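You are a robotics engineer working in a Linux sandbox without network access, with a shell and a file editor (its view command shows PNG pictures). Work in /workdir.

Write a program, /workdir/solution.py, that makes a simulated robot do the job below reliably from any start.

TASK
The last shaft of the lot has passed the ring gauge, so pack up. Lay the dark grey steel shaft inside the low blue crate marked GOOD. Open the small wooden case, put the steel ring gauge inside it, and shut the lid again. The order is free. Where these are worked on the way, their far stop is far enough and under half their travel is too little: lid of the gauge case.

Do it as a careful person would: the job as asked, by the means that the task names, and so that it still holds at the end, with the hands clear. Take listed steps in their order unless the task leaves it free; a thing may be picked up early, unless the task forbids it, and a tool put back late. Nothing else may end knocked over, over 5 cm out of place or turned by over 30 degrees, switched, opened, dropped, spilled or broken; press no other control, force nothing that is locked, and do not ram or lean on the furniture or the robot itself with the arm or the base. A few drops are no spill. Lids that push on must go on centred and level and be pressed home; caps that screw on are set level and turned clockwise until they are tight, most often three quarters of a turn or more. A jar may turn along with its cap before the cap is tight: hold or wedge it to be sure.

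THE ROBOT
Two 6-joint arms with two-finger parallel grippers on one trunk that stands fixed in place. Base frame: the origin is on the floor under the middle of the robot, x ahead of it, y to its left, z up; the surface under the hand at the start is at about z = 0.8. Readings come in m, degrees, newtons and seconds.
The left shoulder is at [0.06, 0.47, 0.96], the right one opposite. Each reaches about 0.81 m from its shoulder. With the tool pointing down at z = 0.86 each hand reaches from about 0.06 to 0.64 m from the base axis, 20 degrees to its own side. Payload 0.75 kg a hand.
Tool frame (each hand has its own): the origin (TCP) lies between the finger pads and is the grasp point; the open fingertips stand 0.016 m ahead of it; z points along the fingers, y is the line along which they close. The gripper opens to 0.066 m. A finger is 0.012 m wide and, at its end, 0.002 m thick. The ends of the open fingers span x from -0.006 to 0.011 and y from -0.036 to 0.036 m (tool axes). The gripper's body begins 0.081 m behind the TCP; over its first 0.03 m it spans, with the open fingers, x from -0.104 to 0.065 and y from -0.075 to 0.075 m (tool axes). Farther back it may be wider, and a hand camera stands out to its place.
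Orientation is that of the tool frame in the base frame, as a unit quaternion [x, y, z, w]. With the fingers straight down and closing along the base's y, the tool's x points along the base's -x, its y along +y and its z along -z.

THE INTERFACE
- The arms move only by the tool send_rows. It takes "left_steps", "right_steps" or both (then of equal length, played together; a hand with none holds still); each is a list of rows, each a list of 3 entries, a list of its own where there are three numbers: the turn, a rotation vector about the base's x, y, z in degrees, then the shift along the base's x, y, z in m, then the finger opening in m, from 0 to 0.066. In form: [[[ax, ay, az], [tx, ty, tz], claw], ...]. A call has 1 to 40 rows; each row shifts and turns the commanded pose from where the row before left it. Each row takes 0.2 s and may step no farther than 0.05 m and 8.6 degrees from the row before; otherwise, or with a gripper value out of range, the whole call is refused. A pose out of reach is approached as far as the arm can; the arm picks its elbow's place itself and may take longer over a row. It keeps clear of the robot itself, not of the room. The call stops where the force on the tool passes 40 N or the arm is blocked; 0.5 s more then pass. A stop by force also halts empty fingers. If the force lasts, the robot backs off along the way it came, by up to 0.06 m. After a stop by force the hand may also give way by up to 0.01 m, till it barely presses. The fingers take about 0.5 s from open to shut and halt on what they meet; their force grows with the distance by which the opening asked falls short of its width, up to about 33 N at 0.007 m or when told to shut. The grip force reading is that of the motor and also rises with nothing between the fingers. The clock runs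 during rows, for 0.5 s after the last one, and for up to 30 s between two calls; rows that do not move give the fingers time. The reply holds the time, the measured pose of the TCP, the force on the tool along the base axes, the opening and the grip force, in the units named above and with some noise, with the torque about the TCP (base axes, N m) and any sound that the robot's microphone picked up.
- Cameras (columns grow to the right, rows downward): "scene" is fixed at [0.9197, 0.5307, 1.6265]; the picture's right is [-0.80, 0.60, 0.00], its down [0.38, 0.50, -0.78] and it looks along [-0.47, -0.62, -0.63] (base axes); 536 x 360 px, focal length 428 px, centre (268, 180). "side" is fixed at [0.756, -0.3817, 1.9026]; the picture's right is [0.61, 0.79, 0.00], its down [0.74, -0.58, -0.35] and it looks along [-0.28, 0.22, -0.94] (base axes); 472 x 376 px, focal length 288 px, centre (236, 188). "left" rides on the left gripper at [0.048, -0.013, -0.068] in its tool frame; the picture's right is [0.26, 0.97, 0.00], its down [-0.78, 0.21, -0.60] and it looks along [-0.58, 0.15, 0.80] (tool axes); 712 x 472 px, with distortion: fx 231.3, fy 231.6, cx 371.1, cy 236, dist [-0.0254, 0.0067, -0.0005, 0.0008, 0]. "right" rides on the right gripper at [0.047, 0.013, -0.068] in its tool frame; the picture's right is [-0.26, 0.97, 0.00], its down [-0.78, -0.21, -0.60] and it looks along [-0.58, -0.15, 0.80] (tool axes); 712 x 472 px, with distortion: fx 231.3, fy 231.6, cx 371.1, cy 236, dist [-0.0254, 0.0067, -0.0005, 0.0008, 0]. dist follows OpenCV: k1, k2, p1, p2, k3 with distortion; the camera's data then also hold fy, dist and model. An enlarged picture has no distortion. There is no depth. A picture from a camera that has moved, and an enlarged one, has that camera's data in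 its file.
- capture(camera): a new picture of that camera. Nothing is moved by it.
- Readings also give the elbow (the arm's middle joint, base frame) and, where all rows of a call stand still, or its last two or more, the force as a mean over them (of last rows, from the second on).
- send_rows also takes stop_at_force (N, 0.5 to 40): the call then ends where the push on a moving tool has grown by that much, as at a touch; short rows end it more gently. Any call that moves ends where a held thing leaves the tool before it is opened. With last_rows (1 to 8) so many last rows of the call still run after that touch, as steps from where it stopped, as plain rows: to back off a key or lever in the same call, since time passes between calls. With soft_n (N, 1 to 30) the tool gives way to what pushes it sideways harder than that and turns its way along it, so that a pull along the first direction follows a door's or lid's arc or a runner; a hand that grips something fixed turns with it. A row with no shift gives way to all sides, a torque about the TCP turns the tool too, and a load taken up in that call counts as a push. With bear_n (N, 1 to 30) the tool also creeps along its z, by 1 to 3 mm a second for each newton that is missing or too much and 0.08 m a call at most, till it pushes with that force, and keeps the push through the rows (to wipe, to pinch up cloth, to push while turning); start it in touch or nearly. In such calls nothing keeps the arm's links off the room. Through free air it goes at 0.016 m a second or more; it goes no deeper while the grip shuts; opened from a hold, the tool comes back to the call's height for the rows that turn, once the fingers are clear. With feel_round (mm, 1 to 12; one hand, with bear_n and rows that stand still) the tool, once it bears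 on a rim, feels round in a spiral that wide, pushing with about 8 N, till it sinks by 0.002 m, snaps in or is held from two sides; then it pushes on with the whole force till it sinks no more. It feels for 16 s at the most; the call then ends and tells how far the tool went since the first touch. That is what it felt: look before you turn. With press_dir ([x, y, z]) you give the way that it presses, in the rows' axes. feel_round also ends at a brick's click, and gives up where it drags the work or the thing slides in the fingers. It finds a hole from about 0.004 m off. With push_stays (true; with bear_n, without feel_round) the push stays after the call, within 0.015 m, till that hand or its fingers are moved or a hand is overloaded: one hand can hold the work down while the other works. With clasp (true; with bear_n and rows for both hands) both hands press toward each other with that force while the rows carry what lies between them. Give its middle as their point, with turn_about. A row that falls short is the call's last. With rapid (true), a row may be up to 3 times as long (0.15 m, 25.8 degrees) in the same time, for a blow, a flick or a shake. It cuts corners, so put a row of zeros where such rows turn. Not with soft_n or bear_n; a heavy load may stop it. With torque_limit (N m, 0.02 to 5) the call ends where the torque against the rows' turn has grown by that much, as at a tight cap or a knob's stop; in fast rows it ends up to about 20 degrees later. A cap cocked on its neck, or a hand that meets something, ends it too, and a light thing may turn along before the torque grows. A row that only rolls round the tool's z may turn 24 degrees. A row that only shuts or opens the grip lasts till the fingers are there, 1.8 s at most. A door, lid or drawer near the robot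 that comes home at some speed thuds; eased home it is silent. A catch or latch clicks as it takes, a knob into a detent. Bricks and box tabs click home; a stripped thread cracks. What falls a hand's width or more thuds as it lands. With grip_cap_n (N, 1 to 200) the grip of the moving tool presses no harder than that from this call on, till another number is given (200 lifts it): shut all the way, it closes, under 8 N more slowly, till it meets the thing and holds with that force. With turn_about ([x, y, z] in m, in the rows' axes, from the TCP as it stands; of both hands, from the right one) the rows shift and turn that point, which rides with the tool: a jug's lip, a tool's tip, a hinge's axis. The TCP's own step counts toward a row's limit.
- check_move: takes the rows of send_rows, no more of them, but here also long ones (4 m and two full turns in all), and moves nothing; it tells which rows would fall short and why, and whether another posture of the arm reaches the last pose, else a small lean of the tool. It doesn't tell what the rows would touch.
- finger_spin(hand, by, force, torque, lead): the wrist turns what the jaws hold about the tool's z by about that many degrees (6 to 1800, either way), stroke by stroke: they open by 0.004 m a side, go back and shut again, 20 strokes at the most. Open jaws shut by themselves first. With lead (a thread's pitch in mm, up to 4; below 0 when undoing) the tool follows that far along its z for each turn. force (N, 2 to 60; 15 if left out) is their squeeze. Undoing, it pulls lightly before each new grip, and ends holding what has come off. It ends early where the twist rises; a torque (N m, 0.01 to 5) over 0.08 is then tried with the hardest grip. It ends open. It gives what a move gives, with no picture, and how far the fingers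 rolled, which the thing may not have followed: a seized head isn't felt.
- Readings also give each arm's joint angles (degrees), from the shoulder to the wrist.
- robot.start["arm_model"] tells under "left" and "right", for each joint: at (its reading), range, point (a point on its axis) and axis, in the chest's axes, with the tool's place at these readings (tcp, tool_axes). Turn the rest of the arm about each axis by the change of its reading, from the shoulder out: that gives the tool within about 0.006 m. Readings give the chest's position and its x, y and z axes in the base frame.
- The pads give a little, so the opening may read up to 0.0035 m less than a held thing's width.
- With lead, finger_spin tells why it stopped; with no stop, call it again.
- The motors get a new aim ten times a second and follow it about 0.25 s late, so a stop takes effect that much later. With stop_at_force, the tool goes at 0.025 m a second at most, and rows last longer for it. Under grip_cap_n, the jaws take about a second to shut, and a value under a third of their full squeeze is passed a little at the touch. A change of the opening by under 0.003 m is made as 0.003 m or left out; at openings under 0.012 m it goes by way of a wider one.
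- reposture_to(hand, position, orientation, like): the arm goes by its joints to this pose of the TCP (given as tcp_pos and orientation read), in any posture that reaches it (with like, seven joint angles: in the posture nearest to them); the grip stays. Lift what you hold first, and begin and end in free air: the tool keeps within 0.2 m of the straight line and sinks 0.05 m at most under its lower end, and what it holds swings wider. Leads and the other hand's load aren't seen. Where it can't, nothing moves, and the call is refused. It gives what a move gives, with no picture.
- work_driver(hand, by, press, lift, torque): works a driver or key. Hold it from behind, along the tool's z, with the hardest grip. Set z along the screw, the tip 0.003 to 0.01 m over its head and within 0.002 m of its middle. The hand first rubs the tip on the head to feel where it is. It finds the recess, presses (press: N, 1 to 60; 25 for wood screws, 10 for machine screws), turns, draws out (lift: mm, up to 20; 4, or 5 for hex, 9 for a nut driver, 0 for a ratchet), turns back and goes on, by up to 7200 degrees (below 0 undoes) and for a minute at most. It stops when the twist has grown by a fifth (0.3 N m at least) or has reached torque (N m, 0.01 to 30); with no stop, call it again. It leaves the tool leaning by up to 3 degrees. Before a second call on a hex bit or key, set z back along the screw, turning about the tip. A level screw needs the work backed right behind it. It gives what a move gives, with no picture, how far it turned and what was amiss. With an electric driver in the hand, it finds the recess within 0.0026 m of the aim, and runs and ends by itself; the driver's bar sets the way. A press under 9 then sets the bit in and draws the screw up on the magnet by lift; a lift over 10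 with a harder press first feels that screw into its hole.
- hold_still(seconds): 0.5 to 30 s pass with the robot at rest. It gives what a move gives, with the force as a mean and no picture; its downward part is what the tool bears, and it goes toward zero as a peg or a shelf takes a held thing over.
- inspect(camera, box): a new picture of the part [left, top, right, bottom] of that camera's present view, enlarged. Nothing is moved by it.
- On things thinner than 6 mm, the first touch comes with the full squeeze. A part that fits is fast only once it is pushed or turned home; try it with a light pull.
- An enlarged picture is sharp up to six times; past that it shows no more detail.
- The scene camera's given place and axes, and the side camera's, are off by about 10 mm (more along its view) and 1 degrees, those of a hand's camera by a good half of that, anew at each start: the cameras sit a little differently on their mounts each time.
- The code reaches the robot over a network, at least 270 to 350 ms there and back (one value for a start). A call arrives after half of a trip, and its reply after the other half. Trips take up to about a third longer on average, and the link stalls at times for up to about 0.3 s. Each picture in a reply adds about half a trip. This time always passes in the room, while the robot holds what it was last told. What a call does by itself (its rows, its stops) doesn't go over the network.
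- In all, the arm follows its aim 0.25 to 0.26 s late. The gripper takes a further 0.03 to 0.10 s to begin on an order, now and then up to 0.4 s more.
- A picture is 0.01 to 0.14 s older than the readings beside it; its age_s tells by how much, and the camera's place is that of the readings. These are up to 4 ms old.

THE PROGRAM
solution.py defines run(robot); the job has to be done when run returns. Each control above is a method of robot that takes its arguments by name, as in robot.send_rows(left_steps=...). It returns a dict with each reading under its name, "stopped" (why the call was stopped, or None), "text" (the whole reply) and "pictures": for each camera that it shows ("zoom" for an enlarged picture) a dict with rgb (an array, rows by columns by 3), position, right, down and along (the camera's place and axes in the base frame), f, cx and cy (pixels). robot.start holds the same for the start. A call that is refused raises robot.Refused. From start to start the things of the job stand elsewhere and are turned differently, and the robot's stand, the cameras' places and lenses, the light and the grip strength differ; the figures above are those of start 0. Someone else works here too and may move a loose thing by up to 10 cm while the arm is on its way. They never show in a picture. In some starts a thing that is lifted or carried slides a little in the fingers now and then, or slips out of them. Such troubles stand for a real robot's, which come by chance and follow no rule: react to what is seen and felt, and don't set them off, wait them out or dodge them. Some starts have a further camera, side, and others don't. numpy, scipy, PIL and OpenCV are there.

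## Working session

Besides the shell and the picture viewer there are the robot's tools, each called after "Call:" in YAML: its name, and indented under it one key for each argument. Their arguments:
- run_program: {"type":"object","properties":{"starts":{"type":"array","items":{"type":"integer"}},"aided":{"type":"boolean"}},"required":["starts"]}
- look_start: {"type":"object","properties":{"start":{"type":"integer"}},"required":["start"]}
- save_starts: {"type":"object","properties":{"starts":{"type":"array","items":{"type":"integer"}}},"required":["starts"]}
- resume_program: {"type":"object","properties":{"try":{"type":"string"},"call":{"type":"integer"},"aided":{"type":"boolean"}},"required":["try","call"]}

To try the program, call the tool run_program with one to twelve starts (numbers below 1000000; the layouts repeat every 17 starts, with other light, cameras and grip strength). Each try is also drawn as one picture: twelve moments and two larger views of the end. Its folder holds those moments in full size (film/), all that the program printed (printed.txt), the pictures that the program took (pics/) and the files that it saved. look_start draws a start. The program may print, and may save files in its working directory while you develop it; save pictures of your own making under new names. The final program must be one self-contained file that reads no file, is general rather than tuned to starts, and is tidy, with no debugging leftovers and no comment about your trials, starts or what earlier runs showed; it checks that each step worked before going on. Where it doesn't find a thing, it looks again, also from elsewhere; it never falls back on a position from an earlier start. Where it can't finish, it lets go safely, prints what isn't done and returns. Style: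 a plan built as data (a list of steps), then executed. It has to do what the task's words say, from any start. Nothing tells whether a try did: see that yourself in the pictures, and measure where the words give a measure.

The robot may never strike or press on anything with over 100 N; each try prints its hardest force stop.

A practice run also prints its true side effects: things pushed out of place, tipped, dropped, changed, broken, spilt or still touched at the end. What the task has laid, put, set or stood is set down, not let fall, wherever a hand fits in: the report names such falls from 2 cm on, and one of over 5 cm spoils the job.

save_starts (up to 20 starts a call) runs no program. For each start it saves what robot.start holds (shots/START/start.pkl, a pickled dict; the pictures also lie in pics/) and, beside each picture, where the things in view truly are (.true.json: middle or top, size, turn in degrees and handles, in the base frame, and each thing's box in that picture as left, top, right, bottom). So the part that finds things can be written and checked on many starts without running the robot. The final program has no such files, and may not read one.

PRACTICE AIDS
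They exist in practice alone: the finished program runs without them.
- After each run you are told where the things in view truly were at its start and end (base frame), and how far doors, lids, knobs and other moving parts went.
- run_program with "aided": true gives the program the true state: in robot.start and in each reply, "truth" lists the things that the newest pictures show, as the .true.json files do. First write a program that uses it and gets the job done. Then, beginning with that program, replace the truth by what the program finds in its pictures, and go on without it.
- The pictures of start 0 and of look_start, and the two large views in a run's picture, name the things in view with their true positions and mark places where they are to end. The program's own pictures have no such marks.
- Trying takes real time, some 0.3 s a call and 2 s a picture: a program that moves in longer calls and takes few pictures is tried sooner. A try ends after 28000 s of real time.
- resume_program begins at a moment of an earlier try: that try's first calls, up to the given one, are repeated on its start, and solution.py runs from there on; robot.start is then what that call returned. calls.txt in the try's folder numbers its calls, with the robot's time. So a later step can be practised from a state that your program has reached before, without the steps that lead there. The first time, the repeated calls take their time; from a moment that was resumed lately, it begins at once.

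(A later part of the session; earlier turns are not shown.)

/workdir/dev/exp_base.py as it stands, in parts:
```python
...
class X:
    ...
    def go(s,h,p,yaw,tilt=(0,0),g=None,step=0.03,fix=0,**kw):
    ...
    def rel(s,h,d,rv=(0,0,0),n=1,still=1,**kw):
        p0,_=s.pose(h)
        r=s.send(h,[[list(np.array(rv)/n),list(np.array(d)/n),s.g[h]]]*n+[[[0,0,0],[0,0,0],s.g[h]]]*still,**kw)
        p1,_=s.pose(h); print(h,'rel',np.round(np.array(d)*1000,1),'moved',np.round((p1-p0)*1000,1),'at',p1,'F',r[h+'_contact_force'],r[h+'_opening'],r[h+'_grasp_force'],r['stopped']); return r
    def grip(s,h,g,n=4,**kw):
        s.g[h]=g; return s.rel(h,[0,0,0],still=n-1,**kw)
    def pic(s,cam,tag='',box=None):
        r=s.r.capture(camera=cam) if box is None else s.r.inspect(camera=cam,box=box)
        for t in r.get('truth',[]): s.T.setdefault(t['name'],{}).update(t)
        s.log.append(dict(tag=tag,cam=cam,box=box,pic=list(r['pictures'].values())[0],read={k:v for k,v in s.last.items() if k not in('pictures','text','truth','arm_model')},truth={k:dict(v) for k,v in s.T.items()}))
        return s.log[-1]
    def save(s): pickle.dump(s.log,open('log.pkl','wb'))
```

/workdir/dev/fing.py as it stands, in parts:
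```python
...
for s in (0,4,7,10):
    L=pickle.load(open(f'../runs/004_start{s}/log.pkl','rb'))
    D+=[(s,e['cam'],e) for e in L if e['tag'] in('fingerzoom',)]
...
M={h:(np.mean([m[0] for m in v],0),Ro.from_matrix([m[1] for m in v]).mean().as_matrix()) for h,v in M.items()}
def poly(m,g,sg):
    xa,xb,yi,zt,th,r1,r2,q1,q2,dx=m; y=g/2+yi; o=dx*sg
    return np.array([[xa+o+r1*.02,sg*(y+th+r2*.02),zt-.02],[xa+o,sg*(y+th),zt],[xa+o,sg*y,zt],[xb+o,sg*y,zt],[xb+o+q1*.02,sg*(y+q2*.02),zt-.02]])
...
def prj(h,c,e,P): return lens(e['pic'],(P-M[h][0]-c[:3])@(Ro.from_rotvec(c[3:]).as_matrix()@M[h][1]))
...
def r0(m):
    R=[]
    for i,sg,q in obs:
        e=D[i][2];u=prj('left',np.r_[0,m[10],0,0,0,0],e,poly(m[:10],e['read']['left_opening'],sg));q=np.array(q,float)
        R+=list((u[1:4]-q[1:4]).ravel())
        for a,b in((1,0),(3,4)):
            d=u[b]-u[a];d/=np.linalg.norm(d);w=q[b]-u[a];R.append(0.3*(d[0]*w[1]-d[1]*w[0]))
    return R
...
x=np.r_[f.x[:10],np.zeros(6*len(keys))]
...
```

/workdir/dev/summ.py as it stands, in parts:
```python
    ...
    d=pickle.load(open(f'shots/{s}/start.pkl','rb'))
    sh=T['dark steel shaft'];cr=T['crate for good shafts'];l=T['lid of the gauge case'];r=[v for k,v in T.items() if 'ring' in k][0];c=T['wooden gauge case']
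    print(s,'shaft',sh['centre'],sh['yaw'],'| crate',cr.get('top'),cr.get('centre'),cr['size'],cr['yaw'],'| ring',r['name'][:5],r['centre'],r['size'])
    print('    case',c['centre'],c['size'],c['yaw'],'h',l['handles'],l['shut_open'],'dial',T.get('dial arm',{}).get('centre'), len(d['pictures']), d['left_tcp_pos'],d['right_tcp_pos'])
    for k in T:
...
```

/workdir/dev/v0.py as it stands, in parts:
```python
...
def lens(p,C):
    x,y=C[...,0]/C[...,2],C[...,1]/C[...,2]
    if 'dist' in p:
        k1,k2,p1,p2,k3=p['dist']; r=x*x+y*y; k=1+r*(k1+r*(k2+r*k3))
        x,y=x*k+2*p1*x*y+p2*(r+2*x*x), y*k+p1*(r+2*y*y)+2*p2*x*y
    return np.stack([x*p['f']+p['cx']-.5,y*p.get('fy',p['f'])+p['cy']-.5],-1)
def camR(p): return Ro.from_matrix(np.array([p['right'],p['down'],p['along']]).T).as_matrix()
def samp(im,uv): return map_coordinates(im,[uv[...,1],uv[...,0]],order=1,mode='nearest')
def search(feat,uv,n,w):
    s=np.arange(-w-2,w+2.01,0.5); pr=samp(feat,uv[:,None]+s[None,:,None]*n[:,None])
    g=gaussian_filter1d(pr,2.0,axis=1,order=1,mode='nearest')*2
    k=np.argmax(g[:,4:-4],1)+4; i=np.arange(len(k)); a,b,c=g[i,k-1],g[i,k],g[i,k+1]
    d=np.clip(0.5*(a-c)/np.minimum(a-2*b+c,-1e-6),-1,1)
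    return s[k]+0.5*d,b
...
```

```bash
cd /workdir/dev; cat > armerr.py <<'E'
exec(open('fing.py').read().replace('print(','(lambda *a:0)('))
import itertools
CAL=dict(zip(keys,x[10:].reshape(-1,6))); FM=x[:10]
def fmask(h,c,e):
    m=np.zeros(e['pic']['rgb'].shape[:2],np.uint8)
    for sg in(-1,1):
        u=prj(h,c,e,poly(FM,e['read'][h+'_opening'],sg)); u[0]=u[1]+30*(u[0]-u[1]);u[4]=u[3]+30*(u[4]-u[3]); cv2.fillPoly(m,[u.astype(np.int32)],1)
    return cv2.dilate(m,np.ones((13,13)))
def sil(hs,eye,step=0.003):
    P=[];N=[]
    for k in range(3):
        i,j=(k+1)%3,(k+2)%3
        for a,b in itertools.product((-1,1),repeat=2):
            if (a*eye[i]>hs[i])!=(b*eye[j]>hs[j]):
                t=np.arange(-hs[k]+.004,hs[k]-.003,step); p=np.zeros((len(t),3));p[:,k]=t;p[:,i]=a*hs[i];p[:,j]=b*hs[j];P.append(p);N.append(np.tile(np.eye(3)[k],(len(t),1)))
    return np.vstack(P),np.vstack(N)
hs=np.array([.07,.045,.014]); out=[]
for s in (0,4,7,10):
    L=pickle.load(open(f'../runs/004_start{s}/log.pkl','rb')); h='left'; c=CAL[s,h]
    for e in L:
        if e['tag']!='case': continue
        T=e['truth']['wooden gauge case'];C=np.array(T['centre'])+[0,0,.004];Rc=Ro.from_euler('z',T['yaw'],degrees=True).as_matrix()
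        p=np.array(e['read']['left_tcp_pos']);R=Ro.from_quat(e['read']['left_orientation']).as_matrix()
        im=e['pic']['rgb'].astype(float);ft=im[...,1]-im[...,0];fm=fmask(h,c,e)
        def P2(y,P): return prj(h,c,e,(P@Rc.T+C-p-y[:3])@(Ro.from_rotvec(y[3:]).as_matrix()@R))
        y=np.zeros(6)
        for w in(30,20,10,4,2,2):
            eye=Rc.T@(p+y[:3]+Ro.from_rotvec(y[3:]).as_matrix()@R@(M[h][0]+c[:3])-C); P,Tn=sil(hs,eye)
            P,Tn=[v[~((abs(P[:,0])<.02)&(P[:,1]<0))] for v in(P,Tn)]
            u=P2(y,P);t=P2(y,P+1e-3*Tn)-u;n=np.stack([t[:,1],-t[:,0]],1);n/=np.linalg.norm(n,axis=1)[:,None];n*=np.sign(((u-P2(y,np.zeros(3)))*n).sum(1))[:,None]
            d,b=search(ft,u,n,w);q=u+d[:,None]*n;ok=(b>4)&(samp(fm,q)==0)&(q[:,1]>3)
            f=least_squares(lambda y:np.r_[((P2(y,P)-q)*n).sum(1)[ok],y[:3]/.01*w/2,y[3:]/.07*w/2],y,loss='cauchy',f_scale=w/4,x_scale=.01,max_nfev=20);y=f.x
        j=np.array(e['read']['left_joint angles'])
        print(s,j.round(),ok.sum(),np.median(abs(f.fun)).round(2),'dp',(y[:3]*1000).round(1),'dr',np.degrees(y[3:]).round(1),'tool',np.degrees(R.T@y[3:]).round(1))
        out.append((s,e['read'],y))
pickle.dump(out,open('armerr.pkl','wb'))
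E
export OMP_NUM_THREADS=1 OPENBLAS_NUM_THREADS=1; time timeout 300 python3 armerr.py
```

```text
0 [54. 11.  0. 92.  0. 76.  0.] 95 0.09 dp [-0.3 -7.4  3. ] dr [-1.7 -1.4  1.3] tool [-0.1 -2.2 -1.3]
0 [54. 14.  0. 95.  0. 70. -0.] 87 0.11 dp [-0.7 -7.7  3.2] dr [-1.7 -1.4  1.2] tool [-0.2 -2.2 -1.1]
0 [ 55.  18.   0. 100.   0.  62.  -0.] 77 0.09 dp [-0.3 -8.1  3.7] dr [-1.5 -1.2  1.3] tool [-0.1 -2.  -1.3]
0 [52. 15.  0. 99.  0. 69. 47.] 94 0.07 dp [ 2.6 -5.8  3.7] dr [-1.  -1.4  1.6] tool [ 0.9 -1.4 -1.6]
0 [ 52.  10.   0. 102.  -2.  68.  98.] 130 0.11 dp [-0.  -2.3  3.6] dr [-1.5 -1.4  1.1] tool [ 2.   0.1 -1.2]
0 [ 53.   7.   0. 107.  -2.  67. 150.] 109 0.17 dp [-2.6 -2.1  3.5] dr [-1.1 -1.2  1.1] tool [ 1.   1.2 -1.2]
0 [ 57.  13.   0.  96.  -1.  74. -46.] 109 0.1 dp [-4.1 -8.5  2.6] dr [-1.8 -1.5  1. ] tool [-1.8 -1.5 -1.1]
0 [ 58.  12.   0. 102.   1.  68. -98.] 100 0.15 dp [-8.1 -7.1  3. ] dr [-1.3 -2.2  1.3] tool [-2.1  1.4 -1.3]
0 [  56.    7.    0.  107.    2.   67. -150.] 88 0.12 dp [-5.7 -5.1  3.1] dr [-0.7 -1.1  1.2] tool [-0.2  1.3 -1.2]
0 [ 55.  -7.   0. 127.  -2.  38.   2.] 105 0.1 dp [-2.8 -7.1  6.7] dr [-1.6 -1.1  1. ] tool [-0.3 -1.9 -1. ]
0 [54. 12.  0. 95. -0. 73. -0.] 93 0.1 dp [-0.4 -7.7  3.4] dr [-1.5 -1.4  1.2] tool [-0.3 -2.  -1.2]
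4 [53. 21.  0. 78.  0. 81. -0.] 130 0.14 dp [7.3 7.3 4.1] dr [ 2.6  3.1 -4.4] tool [1.  4.  4.4]
4 [54. 23.  0. 82.  0. 74. -0.] 110 0.1 dp [7.1 8.5 4.4] dr [ 2.6  3.  -4.3] tool [0.9 3.9 4.3]
4 [54. 26.  0. 87. -0. 67.  0.] 88 0.08 dp [6.3 8.5 5.3] dr [ 2.4  2.9 -4.2] tool [0.9 3.6 4.2]
4 [52. 24.  0. 85. -1. 74. 48.] 93 0.13 dp [7.8 8.7 5.1] dr [ 3.2  2.9 -4. ] tool [-3.1  2.9  4.1]
4 [52. 19.  0. 88. -2. 73. 99.] 100 0.07 dp [ 6.7 13.6  5.2] dr [ 2.6  2.7 -4. ] tool [-3.6  0.   4.2]
4 [ 53.  15.   0.  95.  -2.  71. 149.] 94 0.08 dp [ 3.4 15.2  5.6] dr [ 2.4  2.5 -4.1] tool [-2.1 -2.6  4.2]
4 [ 57.  23.   0.  81.  -1.  79. -46.] 131 0.13 dp [4.6 6.7 5.2] dr [ 3.1  2.9 -4.2] tool [3.3 2.5 4.3]
4 [ 57.  20.   0.  89.   1.  72. -98.] 126 0.09 dp [1.7 9.8 5.6] dr [ 2.8  2.7 -4.3] tool [ 3.8 -1.1  4.2]
4 [  54.   15.    0.   95.    2.   71. -150.] 93 0.08 dp [ 1.6 13.5  5.1] dr [ 2.3  2.9 -4.3] tool [ 1.  -3.7  4.2]
4 [ 54.   2.   0. 116.  -2.  41.   1.] 147 0.17 dp [4.6 7.3 1.4] dr [ 4.   0.9 -3.7] tool [-0.1  3.7  4.1]
4 [54. 21.  0. 82. -0. 77.  0.] 128 0.09 dp [7.4 7.8 4.3] dr [ 2.7  2.9 -4.2] tool [0.8 3.9 4.2]
7 [59. 22.  0. 77.  1. 81. -0.] 121 0.19 dp [7.4 3.4 0.5] dr [ 3.4  1.2 -1.5] tool [-0.7  3.5  1.5]
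7 [60. 25.  0. 80.  0. 75. -0.] 104 0.09 dp [6.4 5.2 0.7] dr [ 3.1  0.9 -1.5] tool [-0.7  3.1  1.5]
7 [60. 27.  0. 84. -0. 69.  0.] 94 0.11 dp [6.8 5.8 1.4] dr [ 3.1  0.8 -1.5] tool [-0.8  3.1  1.5]
7 [57. 25.  0. 84. -0. 73. 47.] 77 0.12 dp [9.  6.9 2. ] dr [ 3.   1.5 -1.5] tool [-2.7  2.   1.5]
7 [57. 20.  0. 86. -2. 74. 99.] 105 0.08 dp [8.7 9.3 2.2] dr [ 3.6  1.5 -1.2] tool [-3.6 -1.2  1.4]
7 [ 59.  16.   0.  93.  -2.  72. 150.] 102 0.09 dp [ 3.5 10.5  3. ] dr [ 3.8  0.4 -1.5] tool [-0.3 -3.8  1.6]
7 [ 62.  24.   0.  79.  -1.  80. -47.] 118 0.15 dp [4.8 3.4 1.3] dr [ 3.7  1.2 -1.5] tool [2.3 3.2 1.5]
7 [ 63.  22.   0.  88.   1.  72. -97.] 110 0.12 dp [1.8 6.3 1. ] dr [ 4.1  0.8 -1.6] tool [4.2 0.7 1.5]
7 [  61.   17.    0.   93.    2.   72. -150.] 89 0.11 dp [1.  8.4 1.8] dr [ 4.   0.5 -1.7] tool [ 3.2 -2.4  1.5]
7 [ 60.   3.   0. 114.  -2.  42.   2.] 130 0.09 dp [10.5  6.9 -0.8] dr [ 2.6  1.8 -1.8] tool [0.9 3.1 1.7]
7 [60. 22.  0. 79. -0. 78.  1.] 113 0.18 dp [7.3 3.5 0.2] dr [ 3.5  1.1 -1.4] tool [-0.9  3.5  1.5]
10 [32. 12.  0. 91.  0. 76. -0.] 127 0.07 dp [ 4.2 -0.2  2.5] dr [0.2 0.6 1.7] tool [ 0.1  0.6 -1.7]
10 [33. 16.  0. 93.  0. 71. -0.] 114 0.05 dp [ 3.5 -0.4  2.5] dr [0.3 0.4 1.8] tool [-0.1  0.5 -1.8]
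10 [33. 19.  0. 98. -0. 63.  0.] 101 0.06 dp [ 3.5 -0.3  2.5] dr [0.3 0.3 1.6] tool [-0.1  0.4 -1.6]
10 [31. 16.  0. 97. -0. 69. 48.] 111 0.06 dp [3.9 2.5 2.7] dr [0.5 0.2 1.6] tool [-0.5  0.1 -1.6]
10 [31. 11.  0. 99. -2. 69. 99.] 93 0.07 dp [1.8 5.7 2.8] dr [0.2 0.3 1.8] tool [-0.5 -0.1 -1.8]
10 [ 32.   8.   0. 105.  -2.  68. 150.] 100 0.05 dp [-1.1  5.   2.9] dr [0.6 0.5 1.8] tool [-0.2 -0.8 -1.8]
10 [ 36.  15.   0.  94.  -1.  74. -46.] 113 0.06 dp [ 1.2 -1.6  2.5] dr [0.4 0.3 1.6] tool [ 0.3  0.4 -1.6]
10 [ 37.  13.   0. 101.   0.  68. -97.] 102 0.06 dp [-2.1 -0.7  2.8] dr [0.4 0.4 1.7] tool [ 0.6 -0.  -1.7]
10 [  34.    8.    0.  105.    2.   67. -150.] 120 0.05 dp [-3.3  1.9  2.5] dr [0.5 0.5 1.7] tool [ 0.4 -0.5 -1.7]
10 [ 34.  -6.   0. 125.  -2.  39.   2.] 143 0.19 dp [ 0.1 -1.1  3.3] dr [ 0.3 -0.2  1.7] tool [-1.   0.1 -1.5]
10 [33. 13.  0. 93. -0. 73.  1.] 122 0.06 dp [ 3.9 -0.3  2.6] dr [0.3 0.5 1.8] tool [-0.   0.5 -1.8]
real	0m4.574s
user	0m4.381s
sys	0m0.156s
```

```bash
cd /workdir/dev; cat > jm.py <<'E'
from v0 import *
O=pickle.load(open('armerr.pkl','rb'))
def axes(m,j):
    R=np.eye(3);t=np.zeros(3);A=[];P=[]
    for a,p,q0,q in zip(np.array(m['axis']),np.array(m['point']),m['at'],j):
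        if not a.any(): continue
        a=R@a;p=R@p+t;A.append(a);P.append(p);Q=Ro.from_rotvec(a*np.radians(q-q0)).as_matrix();R=Q@R;t=Q@(t-p)+p
    return np.array(A),np.array(P)+[0,0,.96],R@m['tcp']+t+[0,0,.96]
for s in(0,4,7,10):
    m=pickle.load(open(f'../shots/{s}/start.pkl','rb'))['arm_model']['left'];J=[];Y=[]
    for s_,r,y in O:
        if s_!=s: continue
        A,P,tcp=axes(m,r['left_joint angles']);p=np.array(r['left_tcp_pos']);R=Ro.from_quat(r['left_orientation']).as_matrix()
        Jp=np.hstack([np.cross(A,p-P).T,np.eye(3),R]);Jr=np.hstack([A.T,np.zeros((3,6))])
        J.append(np.vstack([Jp/.0005,Jr/.004]));Y.append(np.r_[y[:3]/.0005,y[3:]/.004])
    J=np.vstack(J);Y=np.concatenate(Y);sg=np.r_[[.04]*6,[.003]*3,[.005]*3]
    x=np.linalg.lstsq(np.vstack([J,np.diag(1/sg)]),np.r_[Y,np.zeros(12)],rcond=None)[0];r=(Y-J@x).reshape(-1,6)
    print(s,np.degrees(x[:6]).round(2),(x[6:]*1000).round(1),'rms mm',(r[:,:3].std(0)*.5).round(2),'deg',np.degrees(r[:,3:].std(0)*.004).round(2),'fk',np.round((tcp-p)*1000,1))
E
python3 jm.py
```

```text
0 [ 0.24 -0.07 -0.24 -0.38 -1.62  1.61] [-6.4  0.7 -2.1 -3.7  0.1 -3.8] rms mm [0.73 0.55 0.34] deg [0.32 0.3  0.14] fk [-0.1  0.1  0.1]
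4 [-1.79  0.29  0.27  0.65  3.22 -6.19] [ 2.8 -6.1  3.5 -3.9 -0.9 -4.9] rms mm [0.46 0.66 0.3 ] deg [0.31 0.25 0.06] fk [0.1 0.1 0.2]
7 [ 1.75  0.98 -0.29 -0.83  2.83  0.49] [18.9  5.1  3.5 -3.8  1.3 -4. ] rms mm [1.01 0.74 0.53] deg [0.41 0.38 0.11] fk [-0.  -0.3  0.4]
10 [-1.31  0.13  0.4  -0.14 -0.04  0.44] [-3.  -7.2  0.3 -3.8 -0.7 -5.1] rms mm [0.3  0.37 0.09] deg [0.11 0.22 0.06] fk [-0.2 -0.2  0.4]
```

```bash
cd /workdir; cat dev/exp_base.py - > solution.py <<'E'
import sys
def run(robot):
    sys.stdout=open('out.txt','w')
    x=X(robot); h='left'; H=[]
    send0=x.send
    def send(h,rows,**kw):
        r=send0(h,rows,**kw); H.append((h,rows,kw,{k:v for k,v in r.items() if k not in('pictures','truth')})); return r
    x.send=send
    x.go(h,[0.42,0.28,0.90],-28)
    a=np.radians(-28); rad=np.array([np.cos(a),np.sin(a),0]); tan=np.array([-rad[1],rad[0],0]); up=np.array([0,0,1.])
    for d,st in((up,0.005),(rad,0.002),(tan,0.002)):
        for sg,n in((1,7),(-1,7),(1,3)):
            for i in range(n): x.rel(h,d*sg*st,still=1)
    x.go(h,[0.42,0.28,0.90],-28)
    for i in range(3): x.rel(h,[0,0,0],still=10)
    for sg in (1,-1):
        for i in range(4): x.rel(h,[0,0,0],rv=[0,0,sg*1.0])
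    x.pic(h,'finger'); x.grip(h,0.03)
    x.go(h,[0.42,0.28,0.84],-28)
    for i in range(14):
        x.rel(h,[0,0,-0.003])
        if i>4: x.pic(h,'touch')
    x.grip(h,0.0); x.pic(h,'touch')
    x.go(h,[0.42,0.28,0.90],-28)
    x.grip(h,0.03)
    x.go(h,[0.42,0.28,0.84],-28)
    x.rel(h,[0,0,-0.045],n=15,stop_at_force=4)
    x.rel(h,[0,0,0.0])
    x.go(h,[0.42,0.28,0.90],-28)
    pickle.dump(H,open('H.pkl','wb')); x.save(); sys.stdout.flush()
E
```

```text
(no output)
```

Call:
run_program:
  starts: [4]
  aided: true

```text
start 4: the program ran to its end; ended at 124 s after 98 calls; force stops 1, the hardest at 40 N; side effects: none; picture: runs/005_start4/film.png
truly, at the start (base frame, m): dark steel shaft middle [0.308, -0.141, 0.805], turned -94.0 degrees; crate for good shafts top [0.73, -0.27, 0.814], turned -90.0 degrees; lid of the gauge case middle [0.319, 0.116, 0.824], turned to -0.0 degrees (shut 0.0, open 105.0); 10 mm GO ring gauge middle [0.476, -0.024, 0.805], turned -79.0 degrees; gauge case top [0.319, 0.117, 0.806], turned -31.0 degrees; wooden gauge case middle [0.319, 0.117, 0.81], turned -31.0 degrees; dial needle middle [0.564, 0.07, 0.931], turned to -0.1 degrees (shut 0.0, open 576.0); dial arm middle [0.588, 0.066, 0.925], turned to -0.0 degrees (shut 0.0, open 100.0)
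truly, at the end (base frame, m): dark steel shaft middle [0.308, -0.141, 0.805], turned -94.0 degrees; crate for good shafts top [0.73, -0.27, 0.814], turned -90.0 degrees; lid of the gauge case middle [0.319, 0.116, 0.824], turned to -0.0 degrees (shut 0.0, open 105.0); 10 mm GO ring gauge middle [0.476, -0.024, 0.805], turned -79.0 degrees; gauge case top [0.319, 0.117, 0.806], turned -31.0 degrees; wooden gauge case middle [0.319, 0.117, 0.81], turned -31.0 degrees; dial needle middle [0.564, 0.07, 0.931], turned to -0.1 degrees (shut 0.0, open 576.0); dial arm middle [0.588, 0.066, 0.925], turned to -0.0 degrees (shut 0.0, open 100.0); steel shaft middle [0.651, 0.494, 0.805], turned -180.0 degrees; steel shaft middle [0.659, 0.504, 0.805], turned -180.0 degrees; steel shaft middle [0.647, 0.525, 0.805], turned 180.0 degrees; red-marked steel shaft middle [0.662, 0.515, 0.805], turned -180.0 degrees; steel shaft middle [0.648, 0.546, 0.805], turned -180.0 degrees; steel shaft middle [0.662, 0.536, 0.805], turned -180.0 degrees; steel shaft middle [0.647, 0.556, 0.805], turned -180.0 degrees; yellow-marked steel shaft middle [0.657, 0.565, 0.805], turned 180.0 degrees
truly, parts that move: lid of the gauge case turns from 0 (shut) to 105 (open) degrees: -0 at the start, -0 to -0 on the way, -0 at the end; dial needle turns from 0 (shut) to 576 (open) degrees: -0.1 at the start, -0.1 to -0.1 on the way, -0.1 at the end; dial arm turns from 0 (shut) to 100 (open) degrees: -0 at the start, -0 to -0 on the way, -0 at the end; dial plunger slides from 0 (shut) to 8 (open) mm: -0 at the start, -0 to -0 on the way, -0 at the end
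```

```bash
cd /workdir; R=$(ls -d runs/*_start4 | tail -1); echo $R; cat > dev/hyst.py <<'E'
from v0 import *
import sys
H=pickle.load(open(sys.argv[1]+'/H.pkl','rb')); S=pickle.load(open('shots/4/start.pkl','rb')); m=S['arm_model']['left']
def fk(j):
    R=np.eye(3);t=np.zeros(3);A=[];P=[]
    for a,p,q0,q in zip(np.array(m['axis']),np.array(m['point']),m['at'],j):
        if not a.any(): continue
        a=R@a;p=R@p+t;A.append(a);P.append(p);Q=Ro.from_rotvec(a*np.radians(q-q0)).as_matrix();R=Q@R;t=Q@(t-p)+p
    tcp=R@m['tcp']+t; A=np.array(A)
    return np.vstack([np.cross(A,tcp-np.array(P)).T,A.T])
pc=np.array(S['left_tcp_pos']);Rc=Ro.from_quat(S['left_orientation']);pp=pc.copy()
a=np.radians(-28);B=np.array([[np.cos(a),np.sin(a),0],[-np.sin(a),np.cos(a),0],[0,0,1]])
np.set_printoptions(precision=1,suppress=True,floatmode='fixed',sign=' ')
for h,rows,kw,r in H:
    p0=pc.copy()
    for rv,d,g in rows: pc=pc+d;Rc=Ro.from_rotvec(rv,degrees=True)*Rc
    p=np.array(r['left_tcp_pos']);e=np.r_[pc-p,(Rc*Ro.from_quat(r['left_orientation']).inv()).as_rotvec()]
    dq=np.degrees(np.linalg.solve(fk(r['left_joint angles']),e))
    print(B@(pc-p0)*1e3,'mv',B@(p-pp)*1e3,'z%.4f'%p[2],'dq',np.array2string(dq,precision=2),'F',np.round(B@r['left_contact_force']).astype(int),r['stopped'] or '');pp=p
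E
PYTHONPATH=dev python3 dev/hyst.py $R | sed 's/  */ /g'
```

```text
runs/005_start4Traceback (most recent call last):
  File "/workdir/dev/hyst.py", line 1, in <module>
    from v0 import *
  File "/workdir/dev/v0.py", line 1, in <module>
    import numpy as np, cv2, pickle
ModuleNotFoundError: No module named 'cv2'
```

```bash
cd /workdir; echo $PYTHONPATH; python3 dev/hyst.py runs/005_start4 | sed 's/  */ /g'
```

```text
[ 0.9 101.5 -124.9] mv [ -0.2 101.7 -116.7] z0.9082 dq [ 0.42 1.21 -0.09 -0.87 -0.47 0.44] F [ 3 0 7] 
[ 0.0 0.0 5.0] mv [-1.3 0.1 0.0] z0.9082 dq [ 0.48 0.84 -0.58 -0.96 0.06 0.66] F [-3 0 0] 
[ 0.0 0.0 5.0] mv [-2.7 0.0 0.6] z0.9088 dq [ 0.47 0.46 -0.95 -0.91 -0.03 0.62] F [-12 -1 -5] 
[ 0.0 0.0 5.0] mv [-0.7 -0.2 2.4] z0.9112 dq [ 0.49 0.11 -0.98 -1.01 -0.09 0.68] F [-8 0 -7] 
[ 0.0 0.0 5.0] mv [ 1.5 -0.2 3.9] z0.9151 dq [ 0.41 -0.30 -0.60 -0.92 -0.20 0.54] F [-9 0 -7] 
[ 0.0 0.0 5.0] mv [-0.2 0.2 2.7] z0.9178 dq [ 0.48 -0.63 -0.60 -0.99 -0.21 0.64] F [-7 1 -8] 
[ 0.0 0.0 5.0] mv [ 0.5 -0.2 2.7] z0.9205 dq [ 0.41 -0.95 -0.61 -0.90 -0.02 0.52] F [-4 0 -9] 
[ 0.0 0.0 5.0] mv [-0.6 0.1 2.5] z0.9230 dq [ 0.42 -1.29 -0.63 -0.89 -0.12 0.52] F [ -3 -1 -11] 
[ 0.0 0.0 -5.0] mv [ 1.5 -0.1 0.4] z0.9234 dq [ 0.41 -0.88 -0.10 -0.89 -0.59 0.50] F [ 9 1 -2] 
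[ 0.0 0.0 -5.0] mv [ 2.8 0.0 -0.7] z0.9227 dq [ 0.42 -0.56 0.33 -0.94 -0.51 0.54] F [ 13 1 2] 
[ 0.0 0.0 -5.0] mv [-0.0 -0.1 -2.8] z0.9199 dq [ 0.41 -0.10 0.12 -0.96 -0.29 0.54] F [ 11 2 4] 
[ 0.0 0.0 -5.0] mv [-0.0 0.1 -2.7] z0.9172 dq [ 0.45 0.22 0.11 -1.03 -0.36 0.62] F [ 9 1 5] 
[ 0.0 0.0 -5.0] mv [ 0.2 0.2 -2.0] z0.9152 dq [ 0.44 0.62 0.16 -0.94 -0.46 0.59] F [ 7 1 6] 
[ 0.0 0.0 -5.0] mv [-0.5 -0.3 -3.6] z0.9116 dq [ 0.45 0.91 0.03 -1.05 -0.48 0.53] F [ 5 2 6] 
[ 0.0 0.0 -5.0] mv [ 0.7 0.2 -3.0] z0.9086 dq [ 0.44 1.09 0.18 -0.99 -0.59 0.51] F [ 3 0 7] 
[ 0.0 0.0 5.0] mv [-1.3 0.1 -0.3] z0.9083 dq [ 0.44 0.67 -0.32 -0.96 -0.04 0.50] F [ 1 1 0] 
[ 0.0 0.0 5.0] mv [-3.0 -0.1 0.6] z0.9089 dq [ 0.43 0.27 -0.65 -0.93 -0.25 0.58] F [-12 0 -5] 
[ 0.0 0.0 5.0] mv [ 0.0 -0.4 2.4] z0.9113 dq [ 0.40 -0.13 -0.61 -1.01 -0.23 0.59] F [-6 0 -6] 
[ 2.0 -0.0 0.0] mv [ 3.2 0.2 3.4] z0.9147 dq [ 0.42 0.29 -0.50 -0.99 -0.17 0.58] F [-14 0 -5] 
[ 2.0 -0.0 0.0] mv [ 1.8 0.2 2.1] z0.9168 dq [ 0.42 0.61 -0.54 -0.93 -0.23 0.55] F [-15 0 -5] 
[ 2.0 -0.0 0.0] mv [ 1.9 0.2 1.7] z0.9185 dq [ 0.47 0.90 -0.61 -1.00 -0.19 0.63] F [-17 0 -3] 
[ 2.0 -0.0 0.0] mv [ 1.6 -0.2 0.0] z0.9185 dq [ 0.45 0.97 -0.73 -1.00 -0.15 0.60] F [-17 0 -3] 
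[ 2.0 -0.0 0.0] mv [ 2.4 0.7 0.0] z0.9185 dq [ 0.55 0.89 -0.62 -0.99 -0.18 0.58] F [-17 -2 -3] 
[ 2.0 -0.0 0.0] mv [ 1.7 -0.4 0.7] z0.9192 dq [ 0.50 1.00 -0.64 -0.99 -0.27 0.52] F [-16 -1 -2] 
[ 2.0 -0.0 0.0] mv [ 1.9 0.3 -1.1] z0.9181 dq [ 0.54 0.94 -0.79 -0.99 -0.06 0.57] F [-18 0 -3] 
[-2.0 0.0 0.0] mv [ 0.2 0.0 0.1] z0.9182 dq [ 0.53 0.56 -0.20 -0.99 -0.28 0.56] F [ 3 0 3] 
[-2.0 0.0 0.0] mv [-0.1 0.0 -0.2] z0.9180 dq [ 0.55 0.16 0.37 -1.02 -0.55 0.58] F [ 7 -1 4] 
[-2.0 0.0 0.0] mv [-2.0 0.1 -2.5] z0.9155 dq [ 0.53 -0.18 0.36 -0.96 -0.45 0.55] F [ 10 0 3] 
[-2.0 0.0 0.0] mv [-3.1 -0.3 -2.7] z0.9128 dq [ 0.49 -0.47 0.23 -0.95 -0.50 0.52] F [ 14 0 3] 
[-2.0 0.0 0.0] mv [-2.1 -0.1 -2.4] z0.9104 dq [ 0.47 -0.85 0.30 -0.91 -0.55 0.49] F [ 18 1 1] 
[-2.0 0.0 0.0] mv [-2.0 -0.3 -1.6] z0.9088 dq [ 0.46 -1.11 0.35 -0.97 -0.56 0.50] F [ 18 1 0] 
[-2.0 0.0 0.0] mv [-1.8 0.0 -1.1] z0.9077 dq [ 0.48 -1.30 0.39 -1.00 -0.53 0.55] F [ 20 1 0] 
[ 2.0 -0.0 0.0] mv [-0.2 -0.0 -0.2] z0.9075 dq [ 0.48 -0.94 -0.20 -1.00 -0.30 0.55] F [ 5 1 -4] 
[ 2.0 -0.0 0.0] mv [ 0.2 0.1 0.4] z0.9079 dq [ 0.50 -0.59 -0.63 -1.00 -0.21 0.57] F [-6 -1 -7] 
[ 2.0 -0.0 0.0] mv [ 2.5 0.1 2.7] z0.9106 dq [ 0.51 -0.18 -0.67 -1.01 -0.12 0.58] F [-10 -2 -6] 
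[ 0.0 2.0 0.0] mv [ 0.3 2.1 0.5] z0.9111 dq [ 0.51 -0.13 -0.65 -0.98 -0.09 0.56] F [-9 0 -6] 
[ 0.0 2.0 0.0] mv [ 0.3 2.1 0.4] z0.9115 dq [ 0.53 -0.22 -0.42 -1.00 -0.34 0.70] F [-8 -1 -5] 
[ 0.0 2.0 0.0] mv [ 0.1 2.2 0.4] z0.9119 dq [ 0.55 -0.14 -0.45 -0.96 -0.28 0.70] F [-2 -1 -2] 
[ 0.0 2.0 0.0] mv [ 0.1 1.3 0.1] z0.9120 dq [ 0.49 -0.07 -0.54 -1.06 -0.13 0.69] F [-7 -1 -3] 
[ 0.0 2.0 0.0] mv [ 0.1 1.9 0.4] z0.9124 dq [ 0.48 -0.06 -0.47 -1.06 -0.21 0.56] F [-1 -1 -2] 
[ 0.0 2.0 0.0] mv [ 0.3 1.8 0.1] z0.9125 dq [ 0.44 -0.11 -0.37 -1.05 -0.26 0.52] F [ 0 -1 -2] 
[ 0.0 2.0 0.0] mv [-0.0 1.3 0.4] z0.9129 dq [ 0.34 -0.00 -0.45 -1.03 -0.18 0.41] F [-9 -1 -5] 
[-0.0 -2.0 0.0] mv [ 0.2 0.0 0.2] z0.9131 dq [ 0.62 -0.04 -0.35 -1.02 -0.24 0.68] F [-2 0 -2] 
[-0.0 -2.0 0.0] mv [ 0.1 -0.8 -0.1] z0.9130 dq [ 0.77 -0.07 -0.32 -1.02 -0.24 0.95] F [-2 1 -2] 
[-0.0 -2.0 0.0] mv [ 0.4 -1.7 0.4] z0.9134 dq [ 0.81 -0.10 -0.19 -1.02 -0.34 0.98] F [-1 1 -3] 
[-0.0 -2.0 0.0] mv [-0.3 -1.6 0.0] z0.9134 dq [ 0.86 -0.05 -0.27 -1.02 -0.31 1.04] F [-1 1 -3] 
[-0.0 -2.0 0.0] mv [ 0.5 -3.7 0.1] z0.9135 dq [ 0.62 -0.12 -0.15 -1.03 -0.35 0.80] F [-1 0 -2] 
[-0.0 -2.0 0.0] mv [ 0.1 -0.5 0.4] z0.9139 dq [ 0.82 -0.03 -0.20 -1.01 -0.28 0.98] F [-2 1 -2] 
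[-0.0 -2.0 0.0] mv [ 0.3 -2.9 -0.2] z0.9137 dq [ 0.69 -0.09 -0.15 -1.01 -0.26 0.86] F [ 4 1 0] 
[ 0.0 2.0 0.0] mv [-0.1 0.0 -0.1] z0.9136 dq [ 0.42 -0.07 -0.20 -1.01 -0.23 0.59] F [ 3 0 1] 
[ 0.0 2.0 0.0] mv [-0.1 1.2 0.0] z0.9136 dq [ 0.31 -0.05 -0.23 -1.02 -0.22 0.37] F [ 5 -1 0] 
[ 0.0 2.0 0.0] mv [-0.3 2.5 0.1] z0.9137 dq [ 0.43 0.01 -0.31 -1.13 -0.19 0.64] F [ 7 0 2] 
[ -3.7 -5.4 -13.7] mv [ -2.2 -3.4 -10.6] z0.9031 dq [ 0.58 0.04 0.33 -0.89 -0.76 0.98] F [ 12 1 3] 
[ 0.0 0.0 0.0] mv [-0.8 -0.1 -0.7] z0.9024 dq [ 0.52 0.09 0.10 -0.77 -0.61 0.86] F [ 8 0 2] 
[ 0.0 0.0 0.0] mv [-0.4 -0.1 -0.3] z0.9021 dq [ 0.50 0.14 -0.03 -0.77 -0.52 0.85] F [ 6 1 2] 
[ 0.0 0.0 0.0] mv [-0.1 -0.2 -0.1] z0.9020 dq [ 0.48 0.15 -0.07 -0.77 -0.49 0.82] F [ 5 0 0] 
[ 0.0 0.0 0.0] mv [-0.1 -0.0 0.0] z0.9020 dq [ 0.48 0.17 -0.11 -0.78 -0.47 1.13] F [ 1 -1 -1] 
[ 0.0 0.0 0.0] mv [-0.0 0.1 0.0] z0.9020 dq [ 0.49 0.19 -0.13 -0.79 -0.44 0.95] F [ 2 0 0] 
[ 0.0 0.0 0.0] mv [-0.1 -0.0 0.0] z0.9020 dq [ 0.54 0.23 -0.20 -0.91 -0.38 1.37] F [ 1 -1 -1] 
[ 0.0 0.0 0.0] mv [-0.1 0.0 0.0] z0.9020 dq [ 0.51 0.18 -0.12 -0.83 -0.53 1.02] F [ 0 0 -2] 
[ 0.0 0.0 0.0] mv [ 0.0 0.0 0.1] z0.9021 dq [ 0.51 0.18 -0.10 -0.83 -0.56 0.60] F [ 4 0 0] 
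[ 0.0 0.0 0.0] mv [-0.2 -0.1 -0.1] z0.9020 dq [ 0.49 0.19 -0.14 -0.82 -0.55 0.64] F [ 4 1 1] 
[ 0.0 0.0 0.0] mv [ 0.0 0.0 0.0] z0.9020 dq [ 0.49 0.18 -0.13 -0.81 -0.57 0.44] F [-4 0 -3] 
[ 0.0 0.0 0.0] mv [ 0.0 0.0 0.1] z0.9021 dq [ 0.49 0.18 -0.10 -0.80 -0.61 0.84] F [ 0 0 0] 
[ 0.0 0.0 0.0] mv [ 0.8 -0.4 -0.1] z0.9020 dq [ 0.53 0.14 -0.06 -1.02 -0.44 0.98] F [ 0 0 -1] 
[ -0.5 -1.2 -62.0] mv [ 2.7 0.4 -52.5] z0.8495 dq [ 0.63 1.21 0.37 -0.85 -0.94 1.37] F [ 4 0 6] 
[ 0.0 0.0 -3.0] mv [-0.7 -0.2 -3.5] z0.8460 dq [ 0.63 1.22 0.24 -0.88 -0.93 1.40] F [ 3 0 6] 
[ 0.0 0.0 -3.0] mv [-0.9 0.1 -3.7] z0.8423 dq [ 0.64 1.29 -0.03 -0.89 -0.73 1.43] F [ 4 0 7] 
[ 0.0 0.0 -3.0] mv [-0.4 -0.1 -3.6] z0.8387 dq [ 0.62 1.35 -0.28 -0.87 -0.43 1.39] F [ 5 1 6] 
[ 0.0 0.0 -3.0] mv [ 0.3 -0.3 -3.3] z0.8354 dq [ 0.59 1.23 -0.15 -0.90 -0.55 1.50] F [ 4 1 6] 
[ 0.0 0.0 -3.0] mv [-0.0 -0.4 -2.8] z0.8326 dq [ 0.54 1.26 -0.16 -0.91 -0.57 1.46] F [ 3 1 7] 
[ 0.0 0.0 -3.0] mv [-0.4 0.1 -3.4] z0.8292 dq [ 0.54 1.35 -0.40 -0.88 -0.31 1.45] F [ 4 0 7] 
[ 0.0 0.0 -3.0] mv [ 0.0 -0.1 -2.5] z0.8267 dq [ 0.53 1.40 -0.38 -0.89 -0.39 1.45] F [ 4 0 7] 
[ 0.0 0.0 -3.0] mv [-0.9 0.1 -3.9] z0.8228 dq [ 0.55 1.39 -0.57 -0.93 -0.29 1.51] F [ 4 1 6] 
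[ 0.0 0.0 -3.0] mv [-0.4 -0.1 -3.8] z0.8190 dq [ 0.56 1.25 -0.52 -1.00 -0.41 1.46] F [ 0 1 6] 
[ 0.0 0.0 -3.0] mv [ 1.0 -0.6 -2.0] z0.8170 dq [ 0.45 1.34 -0.44 -0.94 -0.36 1.31] F [ 3 0 6] 
[ 0.0 0.0 -3.0] mv [-0.3 -0.3 -2.0] z0.8150 dq [ 0.43 1.45 -0.39 -0.98 -0.64 1.31] F [ 2 0 12] 
[ 0.0 0.0 -3.0] mv [ 0.1 0.2 -0.2] z0.8148 dq [ 0.38 1.82 -0.34 -0.80 -0.97 1.16] F [ 0 0 16] 
[ 0.0 0.0 -3.0] mv [ 0.1 0.0 -0.2] z0.8146 dq [ 0.43 2.22 -0.35 -0.91 -1.22 1.06] F [-6 0 22] 
[ 0.0 0.0 -3.0] mv [ 0.3 0.1 -0.1] z0.8145 dq [ 0.45 2.54 -0.19 -0.91 -1.70 0.83] F [-10 0 27] 
[ 0.0 0.0 0.0] mv [ 0.1 -0.3 0.7] z0.8152 dq [ 0.36 2.54 -0.01 -0.80 -2.02 1.04] F [ 3 -1 3] stopped in row 1 (left hand): the force on the tool passed its limit at 40 N (the readings are from after the stop); the commanded pose is now the measured one
[-1.0 0.0 84.8] mv [-6.4 1.9 72.6] z0.8878 dq [ 0.42 0.86 -0.11 -0.18 -1.88 0.55] F [ -1 0 -10] 
[ 0.0 0.0 0.0] mv [ 0.9 0.2 0.8] z0.8886 dq [ 0.43 0.84 0.10 -0.15 -1.96 0.54] F [ 4 0 -8] 
[ 4.5 -2.0 -48.6] mv [ 10.0 -1.4 -29.4] z0.8592 dq [ 0.48 3.56 0.08 -0.07 -1.86 0.47] F [ 4 0 7] 
[ 0.0 0.0 -45.0] mv [ 3.3 1.2 -43.7] z0.8155 dq [ 0.63 3.67 0.17 -0.06 -1.95 0.62] F [-4 -1 0] stopped in row 16 (left hand): the force on the tool changed by as much as was asked; the commanded pose now lies on the row's line, as far along as the tool got
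[ 0.0 0.0 0.0] mv [ 0.0 0.0 0.1] z0.8156 dq [ 0.63 3.68 0.17 -0.06 -1.96 0.62] F [-2 -1 0] 
[-8.9 -1.9 84.4] mv [-11.1 -1.6 71.8] z0.8874 dq [ 0.67 1.27 1.18 -0.01 -2.09 0.53] F [ -2 1 -10] 
```

```bash
cd /workdir; cat dev/exp_base.py - > solution.py <<'E'
import sys
def run(robot):
    sys.stdout=open('out.txt','w')
    x=X(robot); h='right'
    x.go('left',[0.36,0.40,0.97],0)
    sc=robot.start['pictures']['scene']
    p=np.array([0.50,-0.30,1.0]); d=p+[-0.05,0,0.09]-sc['position']; u=268+sc['f']*(d@sc['right'])/(d@sc['along']); v=180+sc['f']*(d@sc['down'])/(d@sc['along'])
    el=np.degrees(np.arcsin(-d[2]/np.linalg.norm(d))); box=[int(u-110),max(0,int(v-73)),int(u+110),max(0,int(v-73))+148]
    for yaw,g in((0,0.066),(0,0.01),(90,0.01),(-90,0.01)):
        x.go(h,p,yaw,(0,-el),g=g,fix=1); x.pic('scene','grip',box)
    x.go(h,[0.56,-0.32,1.0],0,(0,0),g=0.066); x.pic(h,'crate')
    x.go(h,[0.50,-0.32,1.05],0,(0,0),g=0.066); x.pic(h,'crate')
    x.go(h,[0.62,-0.32,1.05],0,(0,-25),g=0.066); x.pic(h,'crate')
    x.go(h,[0.58,-0.32,1.15],0,(0,-25),g=0.066); x.pic(h,'crate')
    x.go(h,[0.46,-0.06,1.10],30,(15,-20),g=0.066); x.pic(h,'dial')
    x.save(); sys.stdout.flush()
E
```

```text
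(no output)
```

Call:
run_program:
  starts: [13]
  aided: true

```text
start 13: the program ran to its end; ended at 38 s after 23 calls; force stops 0; side effects: none; picture: runs/006_start13/film.png
truly, at the start (base frame, m): dark steel shaft middle [0.344, -0.127, 0.805], turned -179.0 degrees; crate for good shafts top [0.797, -0.198, 0.814], turned 91.0 degrees; lid of the gauge case middle [0.336, 0.191, 0.824], turned to -0.0 degrees (shut 0.0, open 105.0); 10 mm GO ring gauge middle [0.46, 0.009, 0.805], turned -56.0 degrees; gauge case top [0.335, 0.191, 0.806], turned 66.0 degrees; wooden gauge case middle [0.335, 0.191, 0.81], turned 66.0 degrees; dial arm middle [0.588, 0.116, 0.925], turned to -0.0 degrees (shut 0.0, open 100.0); dial plunger middle [0.575, 0.12, 0.874], slid to -0.0 (shut 0.0, open 0.008); steel shaft middle [0.622, -0.2, 0.819], turned 91.0 degrees; steel shaft middle [0.632, -0.2, 0.819], turned 91.0 degrees
truly, at the end (base frame, m): dark steel shaft middle [0.344, -0.127, 0.805], turned -179.0 degrees; crate for good shafts top [0.797, -0.198, 0.814], turned 91.0 degrees; lid of the gauge case middle [0.336, 0.191, 0.824], turned to -0.0 degrees (shut 0.0, open 105.0); 10 mm GO ring gauge middle [0.46, 0.009, 0.805], turned -56.0 degrees; gauge case top [0.335, 0.191, 0.806], turned 66.0 degrees; wooden gauge case middle [0.335, 0.191, 0.81], turned 66.0 degrees; dial arm middle [0.588, 0.116, 0.925], turned to -0.0 degrees (shut 0.0, open 100.0); dial plunger middle [0.575, 0.12, 0.874], slid to -0.0 (shut 0.0, open 0.008); steel shaft middle [0.622, -0.2, 0.819], turned 91.0 degrees; steel shaft middle [0.632, -0.2, 0.819], turned 91.0 degrees; steel shaft middle [0.642, -0.2, 0.819], turned 91.0 degrees;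 steel shaft middle [0.651, 0.544, 0.805], turned 180.0 degrees; steel shaft middle [0.647, 0.575, 0.805], turned 180.0 degrees; steel shaft middle [0.66, 0.554, 0.805], turned 180.0 degrees; red-marked steel shaft middle [0.662, 0.565, 0.805], turned 180.0 degrees; steel shaft middle [0.648, 0.595, 0.805], turned 180.0 degrees
truly, parts that move: lid of the gauge case turns from 0 (shut) to 105 (open) degrees: -0 at the start, -0 to -0 on the way, -0 at the end; dial arm turns from 0 (shut) to 100 (open) degrees: -0 at the start, -0 to -0 on the way, -0 at the end; dial plunger slides from 0 (shut) to 8 (open) mm: -0 at the start, -0 to -0 on the way, -0 at the end; right bench drawer slides from 0 (shut) to 340 (open) mm: 0 at the start, 0 to 0 on the way, 0 at the end
```

```bash
cd /workdir; R=$(ls -d runs/*_start13 | tail -1); echo $R; grep '!' $R/out.txt; cat > dev/gg.py <<'E'
from v0 import *
import sys
L=pickle.load(open(sys.argv[1]+'/log.pkl','rb'));ims=[]
for e in L:
    if e['tag']!='grip': continue
    p=np.array(e['read']['right_tcp_pos']);R=Ro.from_quat(e['read']['right_orientation']).as_matrix();c=camR(e['pic'])
    k=1 if abs(R[:,0]@c[:,2])>.7 else 0
    a,z=np.meshgrid(np.arange(-.14,.14,.0007),np.arange(-.26,.04,.0007));P=np.zeros(a.shape+(3,));P[...,k]=a;P[...,2]=z
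    u=lens(e['pic'],(P@R.T+p-e['pic']['position'])@c).astype(np.float32);im=cv2.remap(e['pic']['rgb'],u[...,0],u[...,1],1)
    im=(255*(im/255.)**.6).astype(np.uint8)
    for t in np.arange(-.12,.13,.04): X=int((t+.14)/.0007);im[::3,X]=(255,0,0);cv2.putText(im,'%s%d'%('xy'[k],round(t*1000)),(X-15,12),0,.35,(255,0,0))
    for t in np.arange(-.24,.04,.04): X=int((t+.26)/.0007);im[X,::3]=(255,0,0);cv2.putText(im,'%d'%round(t*1000),(0,X),0,.35,(255,0,0))
    ims.append(im)
cv2.imwrite('dev/a.png',np.hstack(ims)[...,::-1])
cv2.imwrite('dev/b.png',np.vstack([np.hstack([L[i]['pic']['rgb'] for i in r]) for r in((4,6),(7,8))])[...,::-1])
E
python3 dev/gg.py $R
```

```text
runs/006_start13
```

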